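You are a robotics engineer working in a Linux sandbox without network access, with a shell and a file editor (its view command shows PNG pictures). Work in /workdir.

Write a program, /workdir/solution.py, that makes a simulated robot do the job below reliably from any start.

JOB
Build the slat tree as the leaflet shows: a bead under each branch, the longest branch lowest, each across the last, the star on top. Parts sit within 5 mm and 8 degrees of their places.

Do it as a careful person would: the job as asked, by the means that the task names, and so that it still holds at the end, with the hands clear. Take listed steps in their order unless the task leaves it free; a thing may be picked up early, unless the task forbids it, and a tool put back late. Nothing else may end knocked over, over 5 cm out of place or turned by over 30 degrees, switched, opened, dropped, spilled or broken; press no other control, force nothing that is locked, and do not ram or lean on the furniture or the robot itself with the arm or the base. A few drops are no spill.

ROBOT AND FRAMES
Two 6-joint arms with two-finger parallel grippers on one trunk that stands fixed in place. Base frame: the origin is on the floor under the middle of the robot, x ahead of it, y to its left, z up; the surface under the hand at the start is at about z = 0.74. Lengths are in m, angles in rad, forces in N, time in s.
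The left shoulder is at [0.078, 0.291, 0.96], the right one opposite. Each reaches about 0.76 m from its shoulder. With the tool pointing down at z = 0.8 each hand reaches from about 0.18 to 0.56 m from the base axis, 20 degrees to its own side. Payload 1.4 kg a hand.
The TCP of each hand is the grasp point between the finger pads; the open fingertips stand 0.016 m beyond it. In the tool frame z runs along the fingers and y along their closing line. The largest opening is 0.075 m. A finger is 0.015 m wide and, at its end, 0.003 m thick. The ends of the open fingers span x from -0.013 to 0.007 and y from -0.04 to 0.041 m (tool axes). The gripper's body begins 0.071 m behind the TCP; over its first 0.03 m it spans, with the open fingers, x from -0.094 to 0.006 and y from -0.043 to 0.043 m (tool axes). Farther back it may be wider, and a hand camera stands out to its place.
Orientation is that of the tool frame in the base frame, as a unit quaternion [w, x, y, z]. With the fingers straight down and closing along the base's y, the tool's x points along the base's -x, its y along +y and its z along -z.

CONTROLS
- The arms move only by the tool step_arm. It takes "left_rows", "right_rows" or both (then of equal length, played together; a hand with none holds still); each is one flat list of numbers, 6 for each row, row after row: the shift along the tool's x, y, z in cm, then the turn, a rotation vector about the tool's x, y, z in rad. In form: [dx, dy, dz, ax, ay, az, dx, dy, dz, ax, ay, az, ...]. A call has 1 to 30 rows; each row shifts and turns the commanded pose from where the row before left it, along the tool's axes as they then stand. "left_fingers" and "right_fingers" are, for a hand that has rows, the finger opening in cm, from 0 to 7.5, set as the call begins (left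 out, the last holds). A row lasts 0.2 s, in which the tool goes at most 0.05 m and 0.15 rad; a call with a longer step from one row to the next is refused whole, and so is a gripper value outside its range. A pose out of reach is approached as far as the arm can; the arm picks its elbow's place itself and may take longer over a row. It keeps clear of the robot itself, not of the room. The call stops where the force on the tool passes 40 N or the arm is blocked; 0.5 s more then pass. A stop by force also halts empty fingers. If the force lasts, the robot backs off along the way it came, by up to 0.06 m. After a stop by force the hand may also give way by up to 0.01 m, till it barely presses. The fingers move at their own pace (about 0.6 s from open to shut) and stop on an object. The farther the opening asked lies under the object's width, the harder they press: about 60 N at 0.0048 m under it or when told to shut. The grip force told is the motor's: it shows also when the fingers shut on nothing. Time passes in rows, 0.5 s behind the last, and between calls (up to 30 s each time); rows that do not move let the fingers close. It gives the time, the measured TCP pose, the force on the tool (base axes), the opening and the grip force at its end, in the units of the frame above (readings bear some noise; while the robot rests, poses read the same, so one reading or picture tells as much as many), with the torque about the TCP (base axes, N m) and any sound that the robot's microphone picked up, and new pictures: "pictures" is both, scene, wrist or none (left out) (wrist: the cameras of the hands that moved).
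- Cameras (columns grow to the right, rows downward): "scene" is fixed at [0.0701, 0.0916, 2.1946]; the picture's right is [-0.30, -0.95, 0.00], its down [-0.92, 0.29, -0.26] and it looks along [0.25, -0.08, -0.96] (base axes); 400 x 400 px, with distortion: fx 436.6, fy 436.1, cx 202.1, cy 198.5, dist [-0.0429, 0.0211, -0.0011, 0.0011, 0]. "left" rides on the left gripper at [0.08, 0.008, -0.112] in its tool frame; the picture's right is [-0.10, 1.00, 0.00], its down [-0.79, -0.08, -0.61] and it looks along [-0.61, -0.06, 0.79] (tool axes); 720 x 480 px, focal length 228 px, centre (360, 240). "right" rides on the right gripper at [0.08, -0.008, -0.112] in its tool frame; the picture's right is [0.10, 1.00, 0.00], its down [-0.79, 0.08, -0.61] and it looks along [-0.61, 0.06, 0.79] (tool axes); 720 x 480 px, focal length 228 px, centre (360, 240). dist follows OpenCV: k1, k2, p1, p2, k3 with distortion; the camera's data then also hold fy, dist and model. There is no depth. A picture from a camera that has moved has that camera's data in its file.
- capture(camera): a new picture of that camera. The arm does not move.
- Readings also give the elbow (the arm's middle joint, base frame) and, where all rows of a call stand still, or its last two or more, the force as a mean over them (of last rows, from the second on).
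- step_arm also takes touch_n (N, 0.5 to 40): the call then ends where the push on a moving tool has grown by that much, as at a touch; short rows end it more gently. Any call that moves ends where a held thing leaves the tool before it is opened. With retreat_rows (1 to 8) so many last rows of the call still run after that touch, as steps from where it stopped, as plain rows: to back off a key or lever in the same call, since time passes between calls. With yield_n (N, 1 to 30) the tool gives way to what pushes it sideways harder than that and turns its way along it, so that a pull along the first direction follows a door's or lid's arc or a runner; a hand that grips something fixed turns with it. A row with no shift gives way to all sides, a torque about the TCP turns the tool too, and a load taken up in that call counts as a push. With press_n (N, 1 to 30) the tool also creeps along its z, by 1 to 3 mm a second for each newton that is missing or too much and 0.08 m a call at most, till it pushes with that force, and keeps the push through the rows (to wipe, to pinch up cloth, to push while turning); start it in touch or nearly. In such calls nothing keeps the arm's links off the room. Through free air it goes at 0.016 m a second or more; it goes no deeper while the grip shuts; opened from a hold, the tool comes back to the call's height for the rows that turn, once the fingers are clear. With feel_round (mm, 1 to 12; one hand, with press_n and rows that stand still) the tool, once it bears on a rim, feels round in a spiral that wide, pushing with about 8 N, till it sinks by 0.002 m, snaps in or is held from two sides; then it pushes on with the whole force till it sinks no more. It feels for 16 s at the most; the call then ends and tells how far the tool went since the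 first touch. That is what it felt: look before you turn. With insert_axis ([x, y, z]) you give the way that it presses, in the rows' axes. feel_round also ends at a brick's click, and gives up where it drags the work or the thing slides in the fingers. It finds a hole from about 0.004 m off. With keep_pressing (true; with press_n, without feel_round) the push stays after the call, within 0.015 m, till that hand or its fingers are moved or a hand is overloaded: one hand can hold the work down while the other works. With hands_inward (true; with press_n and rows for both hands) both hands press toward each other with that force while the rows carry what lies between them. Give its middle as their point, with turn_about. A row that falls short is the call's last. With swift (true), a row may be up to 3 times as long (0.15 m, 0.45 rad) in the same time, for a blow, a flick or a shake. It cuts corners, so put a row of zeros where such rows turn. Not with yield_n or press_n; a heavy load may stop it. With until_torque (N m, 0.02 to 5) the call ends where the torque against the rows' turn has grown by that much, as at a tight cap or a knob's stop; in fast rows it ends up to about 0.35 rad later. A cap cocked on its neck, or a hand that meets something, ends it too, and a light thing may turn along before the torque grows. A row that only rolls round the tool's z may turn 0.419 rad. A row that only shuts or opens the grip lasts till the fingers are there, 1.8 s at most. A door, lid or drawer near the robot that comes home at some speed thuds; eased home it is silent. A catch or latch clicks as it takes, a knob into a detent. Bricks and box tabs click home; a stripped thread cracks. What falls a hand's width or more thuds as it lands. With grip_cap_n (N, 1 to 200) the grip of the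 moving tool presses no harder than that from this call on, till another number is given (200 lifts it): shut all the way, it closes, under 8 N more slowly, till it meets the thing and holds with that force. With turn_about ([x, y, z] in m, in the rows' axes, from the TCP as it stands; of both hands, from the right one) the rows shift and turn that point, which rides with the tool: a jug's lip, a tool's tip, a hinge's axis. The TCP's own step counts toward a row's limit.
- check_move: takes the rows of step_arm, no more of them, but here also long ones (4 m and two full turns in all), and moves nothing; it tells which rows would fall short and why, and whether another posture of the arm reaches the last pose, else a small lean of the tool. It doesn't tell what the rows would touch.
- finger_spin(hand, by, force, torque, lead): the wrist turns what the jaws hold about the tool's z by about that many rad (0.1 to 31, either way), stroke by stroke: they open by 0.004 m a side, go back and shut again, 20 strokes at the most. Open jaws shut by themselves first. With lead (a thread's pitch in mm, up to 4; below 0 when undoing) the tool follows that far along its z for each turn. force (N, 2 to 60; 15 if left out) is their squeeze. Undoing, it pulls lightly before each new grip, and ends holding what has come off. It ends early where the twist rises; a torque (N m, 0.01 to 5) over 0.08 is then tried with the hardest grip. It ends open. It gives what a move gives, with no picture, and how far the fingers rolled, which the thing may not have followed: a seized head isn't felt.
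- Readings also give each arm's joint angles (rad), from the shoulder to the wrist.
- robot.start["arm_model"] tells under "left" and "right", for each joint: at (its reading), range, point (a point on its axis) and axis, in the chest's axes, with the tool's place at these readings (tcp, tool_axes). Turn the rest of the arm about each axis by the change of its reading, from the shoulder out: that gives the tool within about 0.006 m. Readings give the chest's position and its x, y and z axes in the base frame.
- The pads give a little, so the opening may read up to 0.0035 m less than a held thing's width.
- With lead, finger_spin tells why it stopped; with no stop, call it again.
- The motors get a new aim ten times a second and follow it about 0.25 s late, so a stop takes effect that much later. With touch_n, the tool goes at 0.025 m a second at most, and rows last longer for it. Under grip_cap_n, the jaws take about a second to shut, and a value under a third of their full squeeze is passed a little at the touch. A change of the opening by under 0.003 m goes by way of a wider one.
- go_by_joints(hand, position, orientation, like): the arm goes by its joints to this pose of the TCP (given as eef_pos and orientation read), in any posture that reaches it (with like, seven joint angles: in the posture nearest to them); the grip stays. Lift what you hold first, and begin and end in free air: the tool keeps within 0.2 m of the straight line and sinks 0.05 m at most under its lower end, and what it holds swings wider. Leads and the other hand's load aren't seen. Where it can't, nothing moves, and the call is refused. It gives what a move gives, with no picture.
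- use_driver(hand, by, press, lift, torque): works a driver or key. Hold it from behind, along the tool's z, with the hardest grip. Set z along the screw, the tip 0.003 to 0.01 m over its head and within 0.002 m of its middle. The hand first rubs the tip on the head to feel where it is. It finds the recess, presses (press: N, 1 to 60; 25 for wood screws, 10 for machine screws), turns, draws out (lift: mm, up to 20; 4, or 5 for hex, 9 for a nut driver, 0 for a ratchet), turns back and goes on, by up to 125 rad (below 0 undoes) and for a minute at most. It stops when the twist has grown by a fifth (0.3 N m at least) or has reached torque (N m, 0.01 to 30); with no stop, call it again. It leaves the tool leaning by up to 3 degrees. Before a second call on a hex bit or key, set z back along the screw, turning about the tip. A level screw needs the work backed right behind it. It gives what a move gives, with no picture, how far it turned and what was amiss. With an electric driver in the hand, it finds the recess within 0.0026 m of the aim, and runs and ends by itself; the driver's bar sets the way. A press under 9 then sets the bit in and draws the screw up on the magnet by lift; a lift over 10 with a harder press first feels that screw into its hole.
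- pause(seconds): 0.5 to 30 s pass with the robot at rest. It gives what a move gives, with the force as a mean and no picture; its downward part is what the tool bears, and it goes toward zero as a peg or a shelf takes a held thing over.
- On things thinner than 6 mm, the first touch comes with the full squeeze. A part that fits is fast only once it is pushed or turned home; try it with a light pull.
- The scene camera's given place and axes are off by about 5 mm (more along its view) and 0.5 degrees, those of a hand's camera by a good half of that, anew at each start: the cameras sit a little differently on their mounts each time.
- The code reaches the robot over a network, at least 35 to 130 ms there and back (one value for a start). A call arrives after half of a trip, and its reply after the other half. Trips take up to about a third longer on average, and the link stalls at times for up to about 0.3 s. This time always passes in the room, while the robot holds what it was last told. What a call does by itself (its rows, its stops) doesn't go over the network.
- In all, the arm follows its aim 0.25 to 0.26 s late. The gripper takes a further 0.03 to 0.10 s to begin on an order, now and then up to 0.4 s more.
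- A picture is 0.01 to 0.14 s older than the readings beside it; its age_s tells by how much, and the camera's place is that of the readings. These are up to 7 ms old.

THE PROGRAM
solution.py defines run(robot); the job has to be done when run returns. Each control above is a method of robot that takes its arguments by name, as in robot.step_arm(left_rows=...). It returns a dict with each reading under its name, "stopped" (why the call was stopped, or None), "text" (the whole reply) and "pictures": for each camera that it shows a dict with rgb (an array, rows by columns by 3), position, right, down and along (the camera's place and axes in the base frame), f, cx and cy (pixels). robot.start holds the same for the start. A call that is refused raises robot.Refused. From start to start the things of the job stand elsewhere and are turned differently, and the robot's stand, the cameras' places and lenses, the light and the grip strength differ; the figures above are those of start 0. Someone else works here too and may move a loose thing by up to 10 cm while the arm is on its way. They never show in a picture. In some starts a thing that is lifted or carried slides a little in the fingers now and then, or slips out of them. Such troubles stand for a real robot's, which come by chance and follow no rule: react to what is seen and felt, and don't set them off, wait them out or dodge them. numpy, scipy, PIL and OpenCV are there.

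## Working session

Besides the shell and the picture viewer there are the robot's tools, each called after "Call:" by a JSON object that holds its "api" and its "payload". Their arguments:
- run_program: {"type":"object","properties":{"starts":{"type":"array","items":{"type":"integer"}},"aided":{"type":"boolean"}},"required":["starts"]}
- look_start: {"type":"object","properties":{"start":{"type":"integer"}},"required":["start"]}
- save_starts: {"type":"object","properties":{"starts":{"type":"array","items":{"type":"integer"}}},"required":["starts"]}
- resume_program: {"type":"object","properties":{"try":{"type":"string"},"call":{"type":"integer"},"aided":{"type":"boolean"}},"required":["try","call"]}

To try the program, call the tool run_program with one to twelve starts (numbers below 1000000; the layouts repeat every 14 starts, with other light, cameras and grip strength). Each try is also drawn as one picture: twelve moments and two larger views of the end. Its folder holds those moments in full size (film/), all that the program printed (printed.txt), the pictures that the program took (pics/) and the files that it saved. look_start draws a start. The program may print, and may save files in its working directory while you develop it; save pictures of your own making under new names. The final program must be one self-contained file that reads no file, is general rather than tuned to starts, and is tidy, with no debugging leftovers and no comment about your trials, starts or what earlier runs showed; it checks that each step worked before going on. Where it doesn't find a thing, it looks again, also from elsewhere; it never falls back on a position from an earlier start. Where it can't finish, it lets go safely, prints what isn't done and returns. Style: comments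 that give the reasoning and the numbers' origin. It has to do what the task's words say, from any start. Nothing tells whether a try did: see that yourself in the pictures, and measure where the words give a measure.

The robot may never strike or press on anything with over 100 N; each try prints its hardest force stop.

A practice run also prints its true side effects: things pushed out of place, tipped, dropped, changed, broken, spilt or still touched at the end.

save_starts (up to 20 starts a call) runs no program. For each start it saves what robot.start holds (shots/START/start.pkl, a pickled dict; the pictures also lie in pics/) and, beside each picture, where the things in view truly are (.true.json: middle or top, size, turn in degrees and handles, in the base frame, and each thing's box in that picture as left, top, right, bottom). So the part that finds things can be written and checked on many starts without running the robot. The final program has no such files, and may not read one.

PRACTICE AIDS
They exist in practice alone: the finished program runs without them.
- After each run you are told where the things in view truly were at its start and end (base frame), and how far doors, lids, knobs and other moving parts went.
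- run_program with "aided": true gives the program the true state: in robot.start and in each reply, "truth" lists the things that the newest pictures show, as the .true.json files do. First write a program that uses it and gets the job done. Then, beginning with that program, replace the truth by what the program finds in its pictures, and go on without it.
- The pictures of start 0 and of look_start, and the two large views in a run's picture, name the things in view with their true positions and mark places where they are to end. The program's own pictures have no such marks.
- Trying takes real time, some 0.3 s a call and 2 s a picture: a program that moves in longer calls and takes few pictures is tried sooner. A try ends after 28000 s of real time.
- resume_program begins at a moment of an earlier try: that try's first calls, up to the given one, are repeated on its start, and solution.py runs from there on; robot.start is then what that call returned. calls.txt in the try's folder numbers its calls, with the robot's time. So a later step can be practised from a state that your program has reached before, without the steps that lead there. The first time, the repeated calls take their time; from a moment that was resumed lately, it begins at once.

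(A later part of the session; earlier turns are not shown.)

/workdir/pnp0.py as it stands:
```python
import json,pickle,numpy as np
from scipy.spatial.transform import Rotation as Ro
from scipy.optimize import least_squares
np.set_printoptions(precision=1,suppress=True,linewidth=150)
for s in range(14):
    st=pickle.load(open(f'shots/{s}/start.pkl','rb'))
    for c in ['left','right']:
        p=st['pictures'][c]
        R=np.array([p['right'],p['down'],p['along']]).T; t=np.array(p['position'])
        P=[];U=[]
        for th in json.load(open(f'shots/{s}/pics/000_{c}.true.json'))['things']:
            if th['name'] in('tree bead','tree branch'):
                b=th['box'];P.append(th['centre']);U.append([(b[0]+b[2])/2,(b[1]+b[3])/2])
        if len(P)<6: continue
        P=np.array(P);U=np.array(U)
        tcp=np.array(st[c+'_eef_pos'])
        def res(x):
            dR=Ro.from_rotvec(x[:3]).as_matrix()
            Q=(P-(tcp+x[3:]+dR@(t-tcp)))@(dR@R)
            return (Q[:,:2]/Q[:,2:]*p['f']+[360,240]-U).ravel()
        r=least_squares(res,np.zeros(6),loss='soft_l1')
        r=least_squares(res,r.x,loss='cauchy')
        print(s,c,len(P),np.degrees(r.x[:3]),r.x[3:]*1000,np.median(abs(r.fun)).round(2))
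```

```bash
cd /workdir; sed -i "s/if th\['name'\] in('tree bead','tree branch'):/if th['name'] in('tree bead','tree branch') and 'box' in th:/" pnp0.py; python3 pnp0.py; cat shots/0/pics/000_right.true.json
```

```text
0 left 14 [ 1.5 -0.   1.7] [ 3.1  2.3 -5.4] 0.29
0 right 11 [0.9 0.8 1.2] [-0.8  1.7 -3.3] 0.27
1 left 13 [1.1 1.7 0.2] [ 2.6  1.  -2.6] 0.59
1 right 12 [-2.3  2.9  2.7] [  1.4 -10.5   2.4] 0.25
2 left 11 [ 3.3  1.7 -1.3] [ 6.8 10.3  1.6] 0.47
2 right 12 [ 3.7  0.8 -1.6] [ 7.1  5.  -2. ] 0.22
3 left 14 [0.6 0.1 3.5] [-3.  -1.1 -4.2] 0.27
3 right 12 [-0.9  0.7 -0.7] [ 0.4 -4.8  7.1] 0.46
4 left 12 [0.5 1.6 0.3] [ 2.   0.7 -3.4] 0.38
4 right 12 [1.3 0.6 1.1] [-2.8  1.6 -3.2] 0.17
5 left 12 [ 2.2  3.7 -1.3] [ 5.2 13.9 -4.1] 0.28
5 right 9 [-1.9 -5.3 -1.9] [-1.6 -8.3  3.6] 0.23
6 left 13 [-0.1  1.3  2.3] [ 1.   4.1 -1.8] 0.34
6 right 14 [-2.1  4.  -0.2] [ 5.5 -7.7 -2.2] 0.28
7 left 11 [ 0.3 -0.6 -0.5] [ 2.7  0.8 -3.1] 0.28
7 right 12 [ 2.3 -1.6 -2.5] [ 3.3  0.3 -2.1] 0.14
8 left 12 [ 0.8 -2.8  0.2] [ 1.9 -5.1 -4.7] 0.28
8 right 11 [-0.9  0.9 -0.1] [ 3.2  1.1 -1.3] 0.1
9 left 10 [ 0.  -0.2 -1.6] [ 5.3  3.9 -5.6] 0.22
9 right 12 [-2.1  1.4  0.5] [ 2.4 -6.2  1.2] 0.26
10 left 14 [ 4.3  2.8 -0.9] [ 3.2 10.9 -2.7] 0.21
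10 right 11 [-2.2  3.3  0.7] [ 2.3 -9.2  0.9] 0.25
11 left 10 [ 3.1  2.2 -4.1] [ 7.6 11.4  0. ] 0.31
11 right 14 [-1.  -1.3  0.7] [-0.1 -0.4 -1.6] 0.21
12 left 12 [-2.4 -0.8  1.3] [-1.1 -3.7 -5.8] 0.28
12 right 13 [ 0.7  1.1 -2.6] [-2.5 -0.7  2.4] 0.16
13 left 12 [-1.6 -3.3 -2.4] [-7.2 -4.9  2. ] 0.29
13 right 10 [-0.  -2.8  0.3] [ 2.4 -1.7 -1.4] 0.28
{"time_s": 0.0, "things": [{"name": "log slice stand", "centre": [0.518, 0.029, 0.758], "size": [0.124, 0.124, 0.036], "yaw": -176.0, "tilt": 0, "foot_top_z": [0.74, 0.776], "box": [515, 250, 592, 303]}, {"name": "square tree trunk", "centre": [0.435, -0.256, 0.749], "size": [0.01, 0.01, 0.237], "yaw": -87.0, "tilt": 90, "foot_top_z": [0.744, 0.754], "box": [435, 173, 459, 233]}, {"name": "tree bead", "centre": [0.292, -0.122, 0.748], "size": [0.027, 0.027, 0.016], "yaw": 94.0, "tilt": 0, "foot_top_z": [0.74, 0.756], "box": [534, 159, 556, 176]}, {"name": "tree branch", "centre": [0.377, 0.33, 0.75], "size": [0.18, 0.024, 0.012], "yaw": -86.0, "tilt": 0, "foot_top_z": [0.744, 0.756], "box": [687, 227, 720, 241]}, {"name": "tree bead", "centre": [0.311, 0.038, 0.748], "size": [0.027, 0.027, 0.016], "yaw": 173.0, "tilt": 0, "foot_top_z": [0.74, 0.756], "box": [614, 180, 638, 196]}, {"name": "tree branch", "centre": [0.519, 0.144, 0.746], "size": [0.158, 0.024, 0.012], "yaw": 177.0, "tilt": 0, "foot_top_z": [0.74, 0.752], "box": [568, 250, 626, 302]}, {"name": "tree bead", "centre": [0.333, -0.324, 0.752], "size": [0.027, 0.027, 0.016], "yaw": -24.0, "tilt": 0, "foot_top_z": [0.744, 0.76], "box": [407, 172, 424, 189]}, {"name": "tree branch", "centre": [0.269, 0.272, 0.75], "size": [0.136, 0.024, 0.012], "yaw": -86.0, "tilt": 0, "foot_top_z": [0.744, 0.756]}, {"name": "tree bead", "centre": [0.348, -0.029, 0.748], "size": [0.027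, 0.027, 0.016], "yaw": -113.0, "tilt": 0, "foot_top_z": [0.74, 0.756], "box": [565, 196, 585, 212]}, {"name": "tree branch", "centre": [0.671, 0.334, 0.746], "size": [0.114, 0.024, 0.012], "yaw": -55.0, "tilt": 0, "foot_top_z": [0.74, 0.752], "box": [593, 312, 645, 330]}, {"name": "tree bead", "centre": [0.355, -0.147, 0.748], "size": [0.027, 0.027, 0.016], "yaw": -111.0, "tilt": 0, "foot_top_z": [0.74, 0.756], "box": [501, 194, 519, 209]}, {"name": "tree branch", "centre": [0.251, 0.049, 0.746], "size": [0.092, 0.024, 0.012], "yaw": -113.0, "tilt": 0, "foot_top_z": [0.74, 0.752], "box": [638, 132, 684, 171]}, {"name": "tree bead", "centre": [0.35, -0.382, 0.752], "size": [0.027, 0.027, 0.016], "yaw": 177.0, "tilt": 0, "foot_top_z": [0.744, 0.76], "box": [371, 178, 387, 195]}, {"name": "tree branch", "centre": [0.301, 0.394, 0.75], "size": [0.07, 0.024, 0.012], "yaw": 43.0, "tilt": 0, "foot_top_z": [0.744, 0.756]}, {"name": "tree bead", "centre": [0.55, -0.412, 0.752], "size": [0.027, 0.027, 0.016], "yaw": -91.0, "tilt": 0, "foot_top_z": [0.744, 0.76], "box": [344, 266, 356, 279]}, {"name": "tree branch", "centre": [0.329, 0.487, 0.746], "size": [0.048, 0.024, 0.012], "yaw": -63.0, "tilt": 0, "foot_top_z": [0.74, 0.752]}]}
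```

```bash
mkdir -p /workdir/dev && cd /workdir/dev && cat > kin.py <<'E'
import numpy as np, cv2, pickle, time
from scipy.spatial.transform import Rotation as Ro
from scipy.optimize import least_squares

def rot(v): return cv2.Rodrigues(np.asarray(v,float).reshape(3,1))[0]
def rotvec(R): return Ro.from_matrix(R).as_rotvec()
def pose(R,p):
    T=np.eye(4);T[:3,:3]=R;T[:3,3]=p;return T
def inv(T): return pose(T[:3,:3].T,-T[:3,:3].T@T[:3,3])
def read_pose(r,h):
    w,x,y,z=r[h+'_orientation']
    return pose(Ro.from_quat([x,y,z,w]).as_matrix(),r[h+'_eef_pos'])
J=[0,1,3,4,5,6]
DOWN=np.diag([-1.,1,-1])
def Rz(a): return rot([0,0,a])
def Ry(a): return rot([0,a,0])
def Rx(a): return rot([a,0,0])
def hand_R(yaw,lean=0.):
    # lean>0: camera swings over the TCP
    return Rz(yaw)@Ry(lean)@DOWN
class Kin:
    def __init__(s,start,h):
        m=start['arm_model'][h]; c=np.array(start['chest position'])
        s.q0=np.array(m['at'])[J]; s.rng=np.array(m['range'])[J]
        s.pt=np.array(m['point'])[J]+c; s.ax=np.array(m['axis'])[J]; s.ax/=np.linalg.norm(s.ax,axis=1)[:,None]
        u,_,vt=np.linalg.svd(np.array(m['tool_axes']).T)
        s.T0=pose(u@vt,np.array(m['tcp'])+c)
    def fk(s,q,full=False):
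        T=np.eye(4);P=[];A=[]
        for i in range(6):
            P.append(T[:3,:3]@s.pt[i]+T[:3,3]);A.append(T[:3,:3]@s.ax[i])
            R=rot(s.ax[i]*(q[i]-s.q0[i]));T=T@pose(R,s.pt[i]-R@s.pt[i])
        T=T@s.T0
        return (T,np.array(P),np.array(A)) if full else T
    def ik(s,G,q=None,margin=0.03,n=60):
        q=(s.q0 if q is None else q).copy()
        for _ in range(n):
            T,P,A=s.fk(q,True)
            e=np.r_[G[:3,3]-T[:3,3],0.2*rotvec(G[:3,:3]@T[:3,:3].T)]
            if np.linalg.norm(e)<1e-5:break
            Jm=np.vstack([np.cross(A,T[:3,3]-P).T,0.2*A.T])
            d=np.linalg.solve(Jm.T@Jm+1e-5*np.eye(6),Jm.T@e)
            d*=min(1,0.4/abs(d).max())
            q=np.clip(q+d,s.rng[:,0]+margin,s.rng[:,1]-margin)
        return q,np.linalg.norm(e)
E
cat > t1.py <<'E'
from kin import *
np.set_printoptions(precision=4,suppress=True,linewidth=150)
for s in (0,5,13):
  st=pickle.load(open(f'../shots/{s}/start.pkl','rb'))
  for h in('left','right'):
    k=Kin(st,h)
    T,P,A=k.fk(np.array([0,0,np.pi/2,0,np.pi/2,0]),True)
    print(h,'\n',T,'\n',np.hstack([P,A]))
    print(k.fk(np.array(st[h+'_joint angles'])[J])-read_pose(st,h))
E
python3 t1.py
```

```text
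left 
 [[-0.0002 -0.0001  1.      0.5655]
 [-0.      1.      0.0001  0.3   ]
 [-1.     -0.     -0.0002  1.2398]
 [ 0.      0.      0.      1.    ]] 
 [[ 0.0602  0.3     0.919   0.      0.     -1.    ]
 [ 0.0801  0.3     0.9599 -0.0001  1.      0.    ]
 [ 0.0803  0.3     1.2239 -0.0001  1.      0.    ]
 [ 0.3252  0.3     1.2839 -0.0001  1.      0.    ]
 [ 0.3992  0.3001  1.3234  0.0002 -0.      1.    ]
 [ 0.4345  0.3     1.2839 -1.     -0.0001  0.0002]]
[[-0.     -0.0001 -0.001  -0.    ]
 [-0.0001  0.      0.0017  0.0001]
 [ 0.001   0.0016 -0.      0.    ]
 [ 0.      0.      0.      0.    ]]
right 
 [[ 0.0001 -0.0001  1.      0.5656]
 [-0.      1.      0.0001 -0.3   ]
 [-1.     -0.      0.0001  1.24  ]
 [ 0.      0.      0.      1.    ]] 
 [[ 0.0602 -0.3     0.919   0.      0.      1.    ]
 [ 0.0802 -0.3     0.9599  0.      1.      0.    ]
 [ 0.0802 -0.3     1.2239  0.      1.     -0.    ]
 [ 0.3252 -0.3     1.284   0.      1.     -0.    ]
 [ 0.3992 -0.3     1.3234  0.     -0.     -1.    ]
 [ 0.4345 -0.3     1.284   1.      0.      0.0001]]
[[ 0.      0.001   0.0006  0.0005]
 [ 0.001  -0.     -0.0008 -0.0004]
 [-0.0006 -0.0008 -0.      0.0001]
 [ 0.      0.      0.      0.    ]]
left 
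 [[-0.0001  0.      1.      0.5652]
 [-0.0001  1.     -0.      0.2998]
 [-1.     -0.0001 -0.0001  1.24  ]
 [ 0.      0.      0.      1.    ]] 
 [[ 0.0599  0.2998  0.9191  0.      0.     -1.    ]
 [ 0.0799  0.2998  0.96   -0.      1.      0.    ]
 [ 0.0799  0.2998  1.2239 -0.      1.      0.    ]
 [ 0.3249  0.2997  1.284  -0.      1.      0.    ]
 [ 0.3989  0.2998  1.3235  0.0002 -0.      1.    ]
 [ 0.4342  0.2998  1.284  -1.      0.      0.0002]]
[[ 0.     -0.      0.0004 -0.0004]
 [-0.     -0.     -0.0007 -0.0006]
 [-0.0004 -0.0007  0.      0.0001]
 [ 0.      0.      0.      0.    ]]
right 
 [[ 0.     -0.      1.      0.5651]
 [ 0.      1.      0.     -0.3002]
 [-1.      0.      0.      1.24  ]
 [ 0.      0.      0.      1.    ]] 
 [[ 0.0599 -0.3002  0.9191  0.      0.      1.    ]
 [ 0.0799 -0.3002  0.96    0.      1.      0.    ]
 [ 0.0798 -0.3002  1.224   0.      1.      0.    ]
 [ 0.3249 -0.3002  1.284   0.      1.      0.    ]
 [ 0.3988 -0.3002  1.3235  0.0001 -0.     -1.    ]
 [ 0.4342 -0.3002  1.2839  1.     -0.      0.    ]]
[[-0.     -0.001  -0.0002 -0.0001]
 [-0.001   0.      0.0003 -0.0004]
 [ 0.0002  0.0004  0.     -0.0002]
 [ 0.      0.      0.      0.    ]]
left 
 [[ 0.0001  0.0001  1.      0.5652]
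 [-0.      1.     -0.0001  0.2998]
 [-1.     -0.      0.0001  1.2399]
 [ 0.      0.      0.      1.    ]] 
 [[ 0.0599  0.2999  0.919   0.      0.     -1.    ]
 [ 0.0799  0.2999  0.9599  0.0001  1.      0.    ]
 [ 0.0799  0.2998  1.2239  0.0001  1.     -0.    ]
 [ 0.3249  0.2998  1.2839  0.0001  1.      0.    ]
 [ 0.3989  0.2999  1.3234 -0.0001  0.0001  1.    ]
 [ 0.4342  0.2999  1.2838 -1.      0.0001 -0.0001]]
[[ 0.      0.003  -0.0008 -0.0002]
 [ 0.003  -0.     -0.0003 -0.0002]
 [ 0.0009 -0.0003 -0.     -0.0002]
 [ 0.      0.      0.      0.    ]]
right 
 [[ 0.0002 -0.0001  1.      0.5652]
 [-0.      1.      0.0001 -0.3001]
 [-1.     -0.      0.0002  1.2399]
 [ 0.      0.      0.      1.    ]] 
 [[ 0.0599 -0.3001  0.919   0.      0.      1.    ]
 [ 0.0799 -0.3001  0.9599 -0.      1.      0.    ]
 [ 0.0799 -0.3001  1.2239 -0.      1.     -0.    ]
 [ 0.3249 -0.3001  1.2839 -0.      1.     -0.    ]
 [ 0.3988 -0.3     1.3234  0.0002  0.     -1.    ]
 [ 0.4342 -0.3001  1.2839  1.      0.0001  0.0001]]
[[ 0.      0.002   0.0007  0.0001]
 [ 0.002  -0.      0.0006 -0.0004]
 [-0.0007  0.0006 -0.      0.    ]
 [ 0.      0.      0.      0.    ]]
```

```bash
cd /workdir/dev && cat >> kin.py <<'E'

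def aik(G,h):
    """closed form; returns q and margin to limits (neg = out)"""
    sg=1 if h=='left' else -1
    R=G[:3,:3]; w=G[:3,3]-R@np.array([0.044,0,0.1663])-np.array([0.06,0.3*sg,0.96])
    az=np.arctan2(w[1],w[0]); Rl=Rz(-az)@R
    z=Rl[:,2]
    pitch=np.arctan2(-z[2],z[0]); yw=np.arcsin(np.clip(z[1],-1,1))
    if pitch<-1.5: pitch+=2*np.pi
    Rr=(Ry(pitch)@Rz(yw)).T@Rl
    roll=np.arctan2(Rr[2,1],Rr[1,1])
    r=np.hypot(w[0],w[1])-0.02-0.074*np.cos(pitch); hh=w[2]+0.074*np.sin(pitch)
    a,b=0.264,np.hypot(0.245,0.06); d=np.hypot(r,hh)
    if d>=a+b or d<0.03: return None,-(abs(d-a-b))*5-0.0001
    up=np.arctan2(hh,r)+np.arccos((a*a+d*d-b*b)/(2*a*d))
    q1=np.pi/2-up
    fo=np.arctan2(hh-a*np.sin(up),r-a*np.cos(up))-np.arctan2(0.06,0.245)
    q3=np.pi/2-fo-q1
    q4=pitch+fo
    q=np.array([-sg*az,q1,q3,q4,np.pi/2+sg*yw,-sg*roll])
    rng=np.array([[-2.58309, 3.01942], [-1.53589, 2.05949], [0.03491, 3.05433], [-1.53589, 1.53589], [0.03491, 3.10669], [-2.05949, 2.05949]])
    return q,min((q-rng[:,0]).min(),(rng[:,1]-q).min(),(a+b-d)*10)
E
cat > t2.py <<'E'
from kin import *
np.set_printoptions(precision=3,suppress=True,linewidth=150)
st=pickle.load(open(f'../shots/0/start.pkl','rb'))
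for h in('left','right'):
    k=Kin(st,h)
    q=np.array([.3,.4,1.2,.7,1.1,.9]);print(aik(k.fk(q),h))
for xy in[(0.45,0.0),(0.55,0.04),(0.386,0.182),(0.386,-0.182)]:
  print('right arm, stand',xy,' rows lean, cols yaw; digits: max height reachable from 0.785')
  print('    ',*['%4d'%y for y in range(-150,181,15)])
  for lean in range(-90,91,15):
    row=[]
    for yaw in range(-150,181,15):
        zs=np.arange(0.785,1.2,0.01)
        ok=[aik(pose(hand_R(np.radians(yaw),np.radians(lean)),[*xy,z]),'right')[1]>0.05 for z in zs]
        n=np.argmin(ok+[False])
        row.append('%4.2f'%zs[n-1] if n else '   .')
    print('%4d'%lean,*row)
E
python3 t2.py
```

```text
(array([0.3  , 0.401, 1.2  , 0.7  , 1.1  , 0.9  ]), np.float64(0.5824386049763153))
(array([0.3  , 0.401, 1.199, 0.7  , 1.1  , 0.9  ]), np.float64(0.581427816906136))
right arm, stand (0.45, 0.0)  rows lean, cols yaw; digits: max height reachable from 0.785
     -150 -135 -120 -105  -90  -75  -60  -45  -30  -15    0   15   30   45   60   75   90  105  120  135  150  165  180
 -90    .    .    .    .    .    .    .    .    .    .    .    .    .    .    .    .    .    .    .    .    .    .    .
 -75    .    .    .    .    .    .    .    . 1.10 1.20 1.20 1.20 1.20 1.20 1.20 1.20 1.20 1.10    .    .    .    .    .
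 -60    .    .    .    .    .    .    . 0.88 1.05 1.14 1.18 1.20 1.20 1.20 1.20 1.18 1.14 1.05 0.88    .    .    .    .
 -45    .    .    .    .    .    .    . 0.91 1.01 1.07 1.11 1.13 1.15 1.15 1.13 1.11 1.07 1.01 0.91    .    .    .    .
 -30    .    .    .    .    .    . 0.84 0.91 0.97 1.01 1.03 1.05 1.06 1.06 1.05 1.03 1.01 0.97 0.91 0.84    .    .    .
 -15    .    .    .    .    . 0.86 0.88 0.90 0.92 0.94 0.95 0.95 0.95 0.95 0.95 0.95 0.94 0.92 0.91 0.88 0.86    .    .
   0    .    .    .    .    . 0.92 0.91 0.89 0.86 0.83    .    .    .    .    .    . 0.83 0.86 0.89 0.91 0.92    .    .
  15    .    .    .    .    . 0.97 0.92 0.86    .    .    .    .    .    .    .    .    .    . 0.86 0.92 0.97    .    .
  30    .    .    .    .    . 1.01 0.93    .    .    .    .    .    .    .    .    .    .    .    . 0.92 1.01    .    .
  45    .    .    .    .    . 1.05 0.92    .    .    .    .    .    .    .    .    .    .    .    . 0.92 1.05    .    .
  60    .    .    .    .    . 1.09 0.87    .    .    .    .    .    .    .    .    .    .    .    . 0.87 1.09    .    .
  75    .    .    .    .    . 1.15    .    .    .    .    .    .    .    .    .    .    .    .    .    . 1.15    .    .
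  90    .    .    .    .    .    .    .    .    .    .    .    .    .    .    .    .    .    .    .    .    .    .    .
right arm, stand (0.55, 0.04)  rows lean, cols yaw; digits: max height reachable from 0.785
     -150 -135 -120 -105  -90  -75  -60  -45  -30  -15    0   15   30   45   60   75   90  105  120  135  150  165  180
 -90    .    .    .    .    .    .    .    . 1.15 1.20 1.20 1.20 1.20 1.20 1.20 1.20 1.20    .    .    .    .    .    .
 -75    .    .    .    .    .    .    .    . 0.97 1.12 1.18 1.20 1.20 1.20 1.20 1.16 1.08    .    .    .    .    .    .
 -60    .    .    .    .    .    .    .    . 0.83 1.01 1.08 1.12 1.13 1.13 1.11 1.06 0.97    .    .    .    .    .    .
 -45    .    .    .    .    .    .    .    .    . 0.90 0.97 1.01 1.02 1.02 1.00 0.95 0.85    .    .    .    .    .    .
 -30    .    .    .    .    .    .    .    .    .    .    . 0.84 0.86 0.85 0.82    .    .    .    .    .    .    .    .
 -15    .    .    .    .    .    .    .    .    .    .    .    .    .    .    .    .    .    .    .    .    .    .    .
   0    .    .    .    .    .    .    .    .    .    .    .    .    .    .    .    .    .    .    .    .    .    .    .
  15    .    .    .    .    .    .    .    .    .    .    .    .    .    .    .    .    .    .    .    .    .    .    .
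  30    .    .    .    .    .    .    .    .    .    .    .    .    .    .    .    .    .    .    .    .    .    .    .
  45    .    .    .    .    .    .    .    .    .    .    .    .    .    .    .    .    .    .    .    .    .    .    .
  60    .    .    .    .    .    .    .    .    .    .    .    .    .    .    .    .    .    .    .    . 0.91    .    .
  75    .    .    .    .    .    .    .    .    .    .    .    .    .    .    .    .    .    .    .    .    .    .    .
  90    .    .    .    .    .    .    .    .    .    .    .    .    .    .    .    .    .    .    .    .    .    .    .
right arm, stand (0.386, 0.182)  rows lean, cols yaw; digits: max height reachable from 0.785
     -150 -135 -120 -105  -90  -75  -60  -45  -30  -15    0   15   30   45   60   75   90  105  120  135  150  165  180
 -90    .    .    .    .    .    .    .    .    .    . 1.20 1.20 1.20 1.20 1.20 1.20 1.20 1.20 1.18    .    .    .    .
 -75    .    .    .    .    .    .    .    .    .    . 1.10 1.17 1.20 1.20 1.20 1.20 1.19 1.14 1.02    .    .    .    .
 -60    .    .    .    .    .    .    .    .    .    . 1.00 1.08 1.12 1.14 1.15 1.13 1.10 1.04 0.91    .    .    .    .
 -45    .    .    .    .    .    .    .    .    .    . 0.90 0.98 1.02 1.04 1.05 1.03 1.00 0.94 0.80    .    .    .    .
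 -30    .    .    .    .    .    .    .    .    .    .    . 0.83 0.88 0.90 0.91 0.89 0.86    .    .    .    .    .    .
 -15    .    .    .    .    .    .    .    .    .    .    .    .    .    .    .    .    .    .    .    .    .    .    .
   0    .    .    .    .    .    .    .    .    .    .    .    .    .    .    .    .    .    .    .    .    .    .    .
  15    .    .    .    .    .    .    .    .    .    .    .    .    .    .    .    .    .    .    .    .    .    .    .
  30    .    .    .    .    .    . 0.81    .    .    .    .    .    .    .    .    .    .    .    .    .    .    .    .
  45    .    .    .    .    .    . 0.91    .    .    .    .    .    .    .    .    .    .    .    .    .    .    .    .
  60    .    .    .    .    .    . 0.99    .    .    .    .    .    .    .    .    .    .    .    .    .    .    .    .
  75    .    .    .    .    .    .    .    .    .    .    .    .    .    .    .    .    .    .    .    .    .    .    .
  90    .    .    .    .    .    .    .    .    .    .    .    .    .    .    .    .    .    .    .    .    .    .    .
right arm, stand (0.386, -0.182)  rows lean, cols yaw; digits: max height reachable from 0.785
     -150 -135 -120 -105  -90  -75  -60  -45  -30  -15    0   15   30   45   60   75   90  105  120  135  150  165  180
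 -90    .    .    .    .    .    .    .    .    .    .    .    .    .    .    .    .    .    .    .    .    .    .    .
 -75    .    .    .    .    .    .    . 1.09 1.20 1.20    .    .    .    . 1.20 1.20 1.01    .    .    .    .    .    .
 -60    .    .    .    .    .    . 0.98 1.10 1.20 1.20 1.20 1.20 1.20 1.20 1.20 1.17 1.06    .    .    .    .    .    .
 -45    .    .    .    .    .    . 1.01 1.08 1.14 1.19 1.20 1.20 1.20 1.20 1.18 1.13 1.06 0.99    .    .    .    .    .
 -30    .    .    .    .    . 0.98 1.02 1.06 1.10 1.12 1.14 1.15 1.15 1.13 1.11 1.08 1.05 1.00 0.96    .    .    .    .
 -15    .    .    .    . 0.98 1.00 1.02 1.03 1.05 1.06 1.07 1.07 1.07 1.07 1.06 1.04 1.03 1.01 0.99    .    .    .    .
   0    .    .    .    . 1.01 1.01 1.01 1.00 1.00 1.00 0.99 0.99 0.99 0.99 1.00 1.00 1.01 1.01 1.01 1.02    .    .    .
  15    .    .    . 1.06 1.04 1.02 0.99 0.97 0.94 0.93 0.91 0.91 0.91 0.92 0.93 0.95 0.97 1.00 1.02 1.05    .    .    .
  30    .    .    . 1.10 1.06 1.01 0.97 0.92 0.87 0.83 0.79    .    . 0.80 0.84 0.89 0.93 0.98 1.03 1.08 1.12    .    .
  45    .    .    . 1.14 1.07 1.00 0.92 0.84    .    .    .    .    .    .    .    . 0.87 0.95 1.02 1.10 1.17    .    .
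  60    .    .    . 1.19 1.07 0.96 0.84    .    .    .    .    .    .    .    .    .    . 0.89 1.00 1.11 1.20    .    .
  75    .    .    . 1.20 1.04 0.85    .    .    .    .    .    .    .    .    .    .    .    . 0.92 1.11    .    .    .
  90    .    .    .    .    .    .    .    .    .    .    .    .    .    .    .    .    .    .    .    .    .    .    .
```

```bash
cd /workdir/dev && cat > arm0.py <<'E'

np.set_printoptions(precision=4,suppress=True,linewidth=170)
LOG=[]
class Arm:
    def __init__(s,robot,h):
        s.robot=robot;s.h=h;s.r=robot.start;s.cmd=read_pose(s.r,h);s.k=Kin(robot.start,h)
    @property
    def T(s): return read_pose(s.r,s.h)
    @property
    def q(s): return np.array(s.r[s.h+'_joint angles'])[J]
    def move(s,G,step=0.03,ang=0.12,still=0,grip=None,tag='',**kw):
        d=G[:3,3]-s.cmd[:3,3]; v=rotvec(s.cmd[:3,:3].T@G[:3,:3])
        n=max(1,int(np.ceil(max(np.linalg.norm(d)/step,np.linalg.norm(v)/ang))))
        P=[pose(s.cmd[:3,:3]@rot(v*i/n),s.cmd[:3,3]+d*i/n) for i in range(1,n+1)]+[G]*still
        return s.path(P,grip,tag,**kw)
    def path(s,P,grip=None,tag='',**kw):
        pics=kw.pop('pictures',None)
        while P:
            rows=[]
            for T in P[:30]:
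                D=inv(s.cmd)@T; rows+=list(D[:3,3]*100)+list(rotvec(D[:3,:3])); s.cmd=T
            P=P[30:]
            a=dict(kw);a[s.h+'_rows']=[float(x) for x in rows]
            if grip is not None:a[s.h+'_fingers']=grip*100
            if pics and not P:a['pictures']=pics
            s.r=s.robot.step_arm(**a); s.note(tag)
            if s.r['stopped']:break
        return s.r
    def note(s,tag):
        T=s.T;r=s.r;h=s.h
        print(len(LOG),tag,h,'t',r['t'],'pos',T[:3,3],'err',((T[:3,3]-s.cmd[:3,3])*1000).round(1),np.degrees(rotvec(T[:3,:3]@s.cmd[:3,:3].T)).round(1),'F',r[h+'_contact_force'],'w',r[h+'_gripper_width'],r[h+'_grip_force'],r['stopped'])
        LOG.append(dict(tag=tag,h=h,cmd=s.cmd.copy(),r=r))
def truth(r):
    t=r['truth']; return t
def save(): pickle.dump(LOG,open('log.pkl','wb'))
def az(h,p): return np.arctan2(p[1]-(0.3 if h=='left' else -0.3),p[0]-0.06)
rad=np.radians
E
cat > e1.py <<'E'
def run(robot):
    print(robot.start['truth'])
    L=Arm(robot,'left');R=Arm(robot,'right')
    try:
        L.move(pose(hand_R(rad(-15),rad(-75)),[0.62,0.17,1.02]),tag='leaflet',pictures='both',still=2)
        print(L.r['text'])
        for i in range(3): L.move(L.cmd,tag='still')
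        L.move(pose(hand_R(rad(-15),rad(-35)),[0.62,0.17,0.95]),tag='leaflet',pictures='wrist',still=2)
        L.move(pose(hand_R(rad(-25),rad(-45)),[0.68,0.10,0.92]),tag='leaflet',pictures='wrist',still=2)
        L.move(pose(hand_R(rad(-25),rad(-60)),[0.68,0.05,0.97]),tag='leaflet',pictures='wrist',still=2)
        L.move(pose(hand_R(rad(-3),rad(-30)),[0.519,0.144,0.85]),tag='branch',pictures='wrist',still=2)
        L.move(pose(hand_R(rad(-3),rad(-30)),[0.519,0.144,0.79]),tag='branch',pictures='wrist',still=2)
        L.move(pose(hand_R(rad(-3),rad(-20)),[0.58,0.144,0.80]),tag='branch',pictures='wrist',still=2)
        L.move(pose(hand_R(rad(-30),rad(-30)),[0.5,0.1,0.88]),tag='stand',pictures='wrist',still=2,grip=0.027)
        L.move(pose(hand_R(rad(-30),rad(-30)),[0.56,0.0,0.83]),tag='stand',pictures='wrist',still=2,grip=0.01)
        L.move(pose(hand_R(rad(-30),rad(-30)),[0.45,0.15,0.95]),tag='up',pictures='wrist',still=2,grip=0.0)
        for ax in range(3):
          for d in [1,1,1,1,1,1,-1,-1,-1,-1,-1,-1,-1,-1,-1,-1]:
            G=L.cmd.copy();G[ax,3]+=d*0.001;L.move(G,tag='fine%d %d'%(ax,d))
        R.move(pose(hand_R(rad(20),rad(-30)),[0.45,-0.15,0.88]),tag='star',pictures='wrist',still=2)
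        R.move(pose(hand_R(rad(20),rad(-30)),[0.44,-0.13,0.81]),tag='star',pictures='wrist',still=2)
        R.move(pose(hand_R(rad(0),rad(-20)),[0.40,-0.256,0.81]),tag='trunk',pictures='wrist',still=2)
        R.move(pose(hand_R(rad(0),rad(-20)),[0.6,-0.256,0.81]),tag='trunk',pictures='wrist',still=2)
        R.move(pose(hand_R(rad(0),rad(-30)),[0.45,-0.1,0.92]),tag='show',pictures='wrist',still=2)
        L.move(pose(hand_R(rad(-90),rad(-60)),[0.38,0.03,1.08]),tag='see other',pictures='wrist',still=2,grip=0.075)
        R.move(pose(hand_R(rad(0),rad(-30)),[0.45,-0.1,0.85]),tag='show',still=2,grip=0.024)
        L.move(pose(hand_R(rad(-90),rad(-60)),[0.40,0.01,0.95]),tag='see other',pictures='both',still=2)
    finally: save()
E
cat kin.py arm0.py e1.py > ../solution.py
```

```text
(no output)
```

Call:
{"api": "run_program", "payload": {"starts": [0], "aided": true}}

```text
start 0: the program ran to its end; ended at 80 s after 69 calls; force stops 0; side effects: none; picture: runs/002_start0/film.png
truly, at the start (base frame, m): log slice stand middle [0.518, 0.029, 0.758], turned -176.0 degrees; square tree trunk middle [0.435, -0.256, 0.749], turned -87.0 degrees; tree bead middle [0.292, -0.122, 0.748], turned 94.0 degrees; tree branch middle [0.377, 0.33, 0.75], turned -86.0 degrees; tree bead middle [0.311, 0.038, 0.748], turned 173.0 degrees; tree branch middle [0.519, 0.144, 0.746], turned 177.0 degrees; tree bead middle [0.333, -0.324, 0.752], turned -24.0 degrees; tree branch middle [0.269, 0.272, 0.75], turned -86.0 degrees; tree bead middle [0.348, -0.029, 0.748], turned -113.0 degrees; tree branch middle [0.671, 0.334, 0.746], turned -55.0 degrees; tree bead middle [0.355, -0.147, 0.748], turned -111.0 degrees; tree branch middle [0.251,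 0.049, 0.746], turned -113.0 degrees; tree bead middle [0.35, -0.382, 0.752], turned 177.0 degrees; tree branch middle [0.301, 0.394, 0.75], turned 43.0 degrees; tree bead middle [0.55, -0.412, 0.752], turned -91.0 degrees; tree branch middle [0.329, 0.487, 0.746], turned -63.0 degrees
truly, at the end (base frame, m): log slice stand middle [0.518, 0.029, 0.758], turned -176.0 degrees; square tree trunk middle [0.435, -0.256, 0.749], turned -87.0 degrees; tree bead middle [0.292, -0.122, 0.748], turned 94.0 degrees; tree branch middle [0.377, 0.33, 0.75], turned -86.0 degrees; tree bead middle [0.311, 0.038, 0.748], turned 173.0 degrees; tree branch middle [0.519, 0.144, 0.746], turned 177.0 degrees; tree bead middle [0.333, -0.324, 0.752], turned -24.0 degrees; tree branch middle [0.269, 0.272, 0.75], turned -86.0 degrees; tree bead middle [0.348, -0.029, 0.748], turned -113.0 degrees; tree branch middle [0.671, 0.334, 0.746], turned -55.0 degrees; tree bead middle [0.355, -0.147, 0.748], turned -111.0 degrees; tree branch middle [0.251, 0.049, 0.746], turned -113.0 degrees; tree bead middle [0.35, -0.382, 0.752], turned 177.0 degrees; tree branch middle [0.301, 0.394, 0.75], turned 43.0 degrees; tree bead middle [0.55, -0.412, 0.752], turned -91.0 degrees; tree branch middle [0.329, 0.487, 0.746], turned -63.0 degrees
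 0.0 43.8 None
49 fine2 1 left t 52.5 pos [0.447  0.1448 0.953 ] err [ 1.  -1.2 -2. ] [-0.2 -0.1 -0.4] F [-2.8, 1.6, -2.6] w 0.0 44.7 None
50 fine2 1 left t 53.5 pos [0.4466 0.1455 0.9538] err [ 0.6 -0.5 -2.2] [-0.1  0.  -0.4] F [-1.8, 1.1, -3.2] w 0.0 44.0 None
51 fine2 -1 left t 54.3 pos [0.4469 0.1457 0.9549] err [ 0.9 -0.3 -0.1] [-0.1  0.  -0.4] F [-2.4, 0.8, -3.4] w 0.0 44.1 None
52 fine2 -1 left t 55.1 pos [0.4469 0.1459 0.9546] err [ 0.9 -0.1  0.6] [-0.1 -0.  -0.3] F [1.7, -0.6, 1.0] w 0.0 44.2 None
53 fine2 -1 left t 55.9 pos [0.4459 0.1456 0.9534] err [-0.1 -0.4  0.4] [ 0.   0.2 -0.4] F [2.3, -1.5, 2.3] w 0.0 44.4 None
54 fine2 -1 left t 56.6 pos [0.4458 0.1456 0.9532] err [-0.2 -0.4  1.2] [ 0.   0.2 -0.4] F [3.3, 0.8, 1.7] w 0.0 44.8 None
55 fine2 -1 left t 57.4 pos [0.4453 0.1453 0.9528] err [-0.7 -0.7  1.8] [ 0.1  0.3 -0.4] F [-0.9, 0.4, 1.1] w 0.0 44.4 None
56 fine2 -1 left t 58.2 pos [0.4444 0.1456 0.9503] err [-1.6 -0.4  0.3] [ 0.1  0.5 -0.4] F [-0.8, 0.5, 2.3] w 0.0 44.8 None
57 fine2 -1 left t 59.0 pos [0.4439 0.1465 0.9484] err [-2.1  0.5 -0.6] [ 0.1  0.6 -0.3] F [1.6, -0.8, 1.9] w 0.0 44.6 None
58 fine2 -1 left t 59.7 pos [0.4443 0.1458 0.9482] err [-1.7 -0.2  0.2] [ 0.1  0.5 -0.4] F [0.6, 0.3, 2.0] w 0.0 44.0 None
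59 fine2 -1 left t 60.5 pos [0.445  0.1463 0.9478] err [-1.   0.3  0.8] [ 0.1  0.4 -0.3] F [-0.7, -0.3, 2.4] w 0.0 44.2 None
60 fine2 -1 left t 61.3 pos [0.444  0.1469 0.9453] err [-2.   0.9 -0.7] [ 0.1  0.6 -0.3] F [-0.1, -0.2, 3.5] w 0.0 44.1 None
61 star right t 64.7 pos [ 0.4471 -0.1498  0.8798] err [-2.9  0.2 -0.2] [-0.   0.7  0.7] F [0.7, 0.0, 2.4] w 0.0751 0.0 None
62 star right t 66.2 pos [ 0.439  -0.1304  0.8116] err [-1.  -0.4  1.6] [0.  0.6 0.5] F [0.9, -1.6, 3.4] w 0.0751 0.1 None
63 trunk right t 68.2 pos [ 0.4032 -0.2526  0.81  ] err [3.2 3.4 0. ] [ 0.1 -0.3  0.7] F [4.6, 0.0, -2.4] w 0.0751 0.1 None
64 trunk right t 70.7 pos [ 0.6037 -0.2558  0.814 ] err [3.7 0.2 4. ] [-0.2 -0.8 -0.6] F [-13.8, -0.4, -0.1] w 0.0751 0.1 None
65 show right t 73.5 pos [ 0.4513 -0.1015  0.9193] err [ 1.3 -1.5 -0.7] [0.3 0.1 0.6] F [6.7, 4.5, 0.5] w 0.0751 0.0 None
66 see other left t 76.5 pos [0.384  0.029  1.0793] err [ 4.  -1.  -0.7] [ 0.2 -0.1  0.6] F [-7.4, 0.1, -4.8] w 0.075 0.1 None
67 show right t 78.1 pos [ 0.4487 -0.104   0.8509] err [-1.3 -4.   0.9] [0.1 0.3 0.4] F [-1.5, 0.6, 3.0] w 0.0238 0.1 None
68 see other left t 80.1 pos [0.3999 0.0099 0.951 ] err [-0.1 -0.1  1. ] [-0.1  0.1 -0.2] F [1.1, 0.6, 4.2] w 0.075 0.0 None
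```

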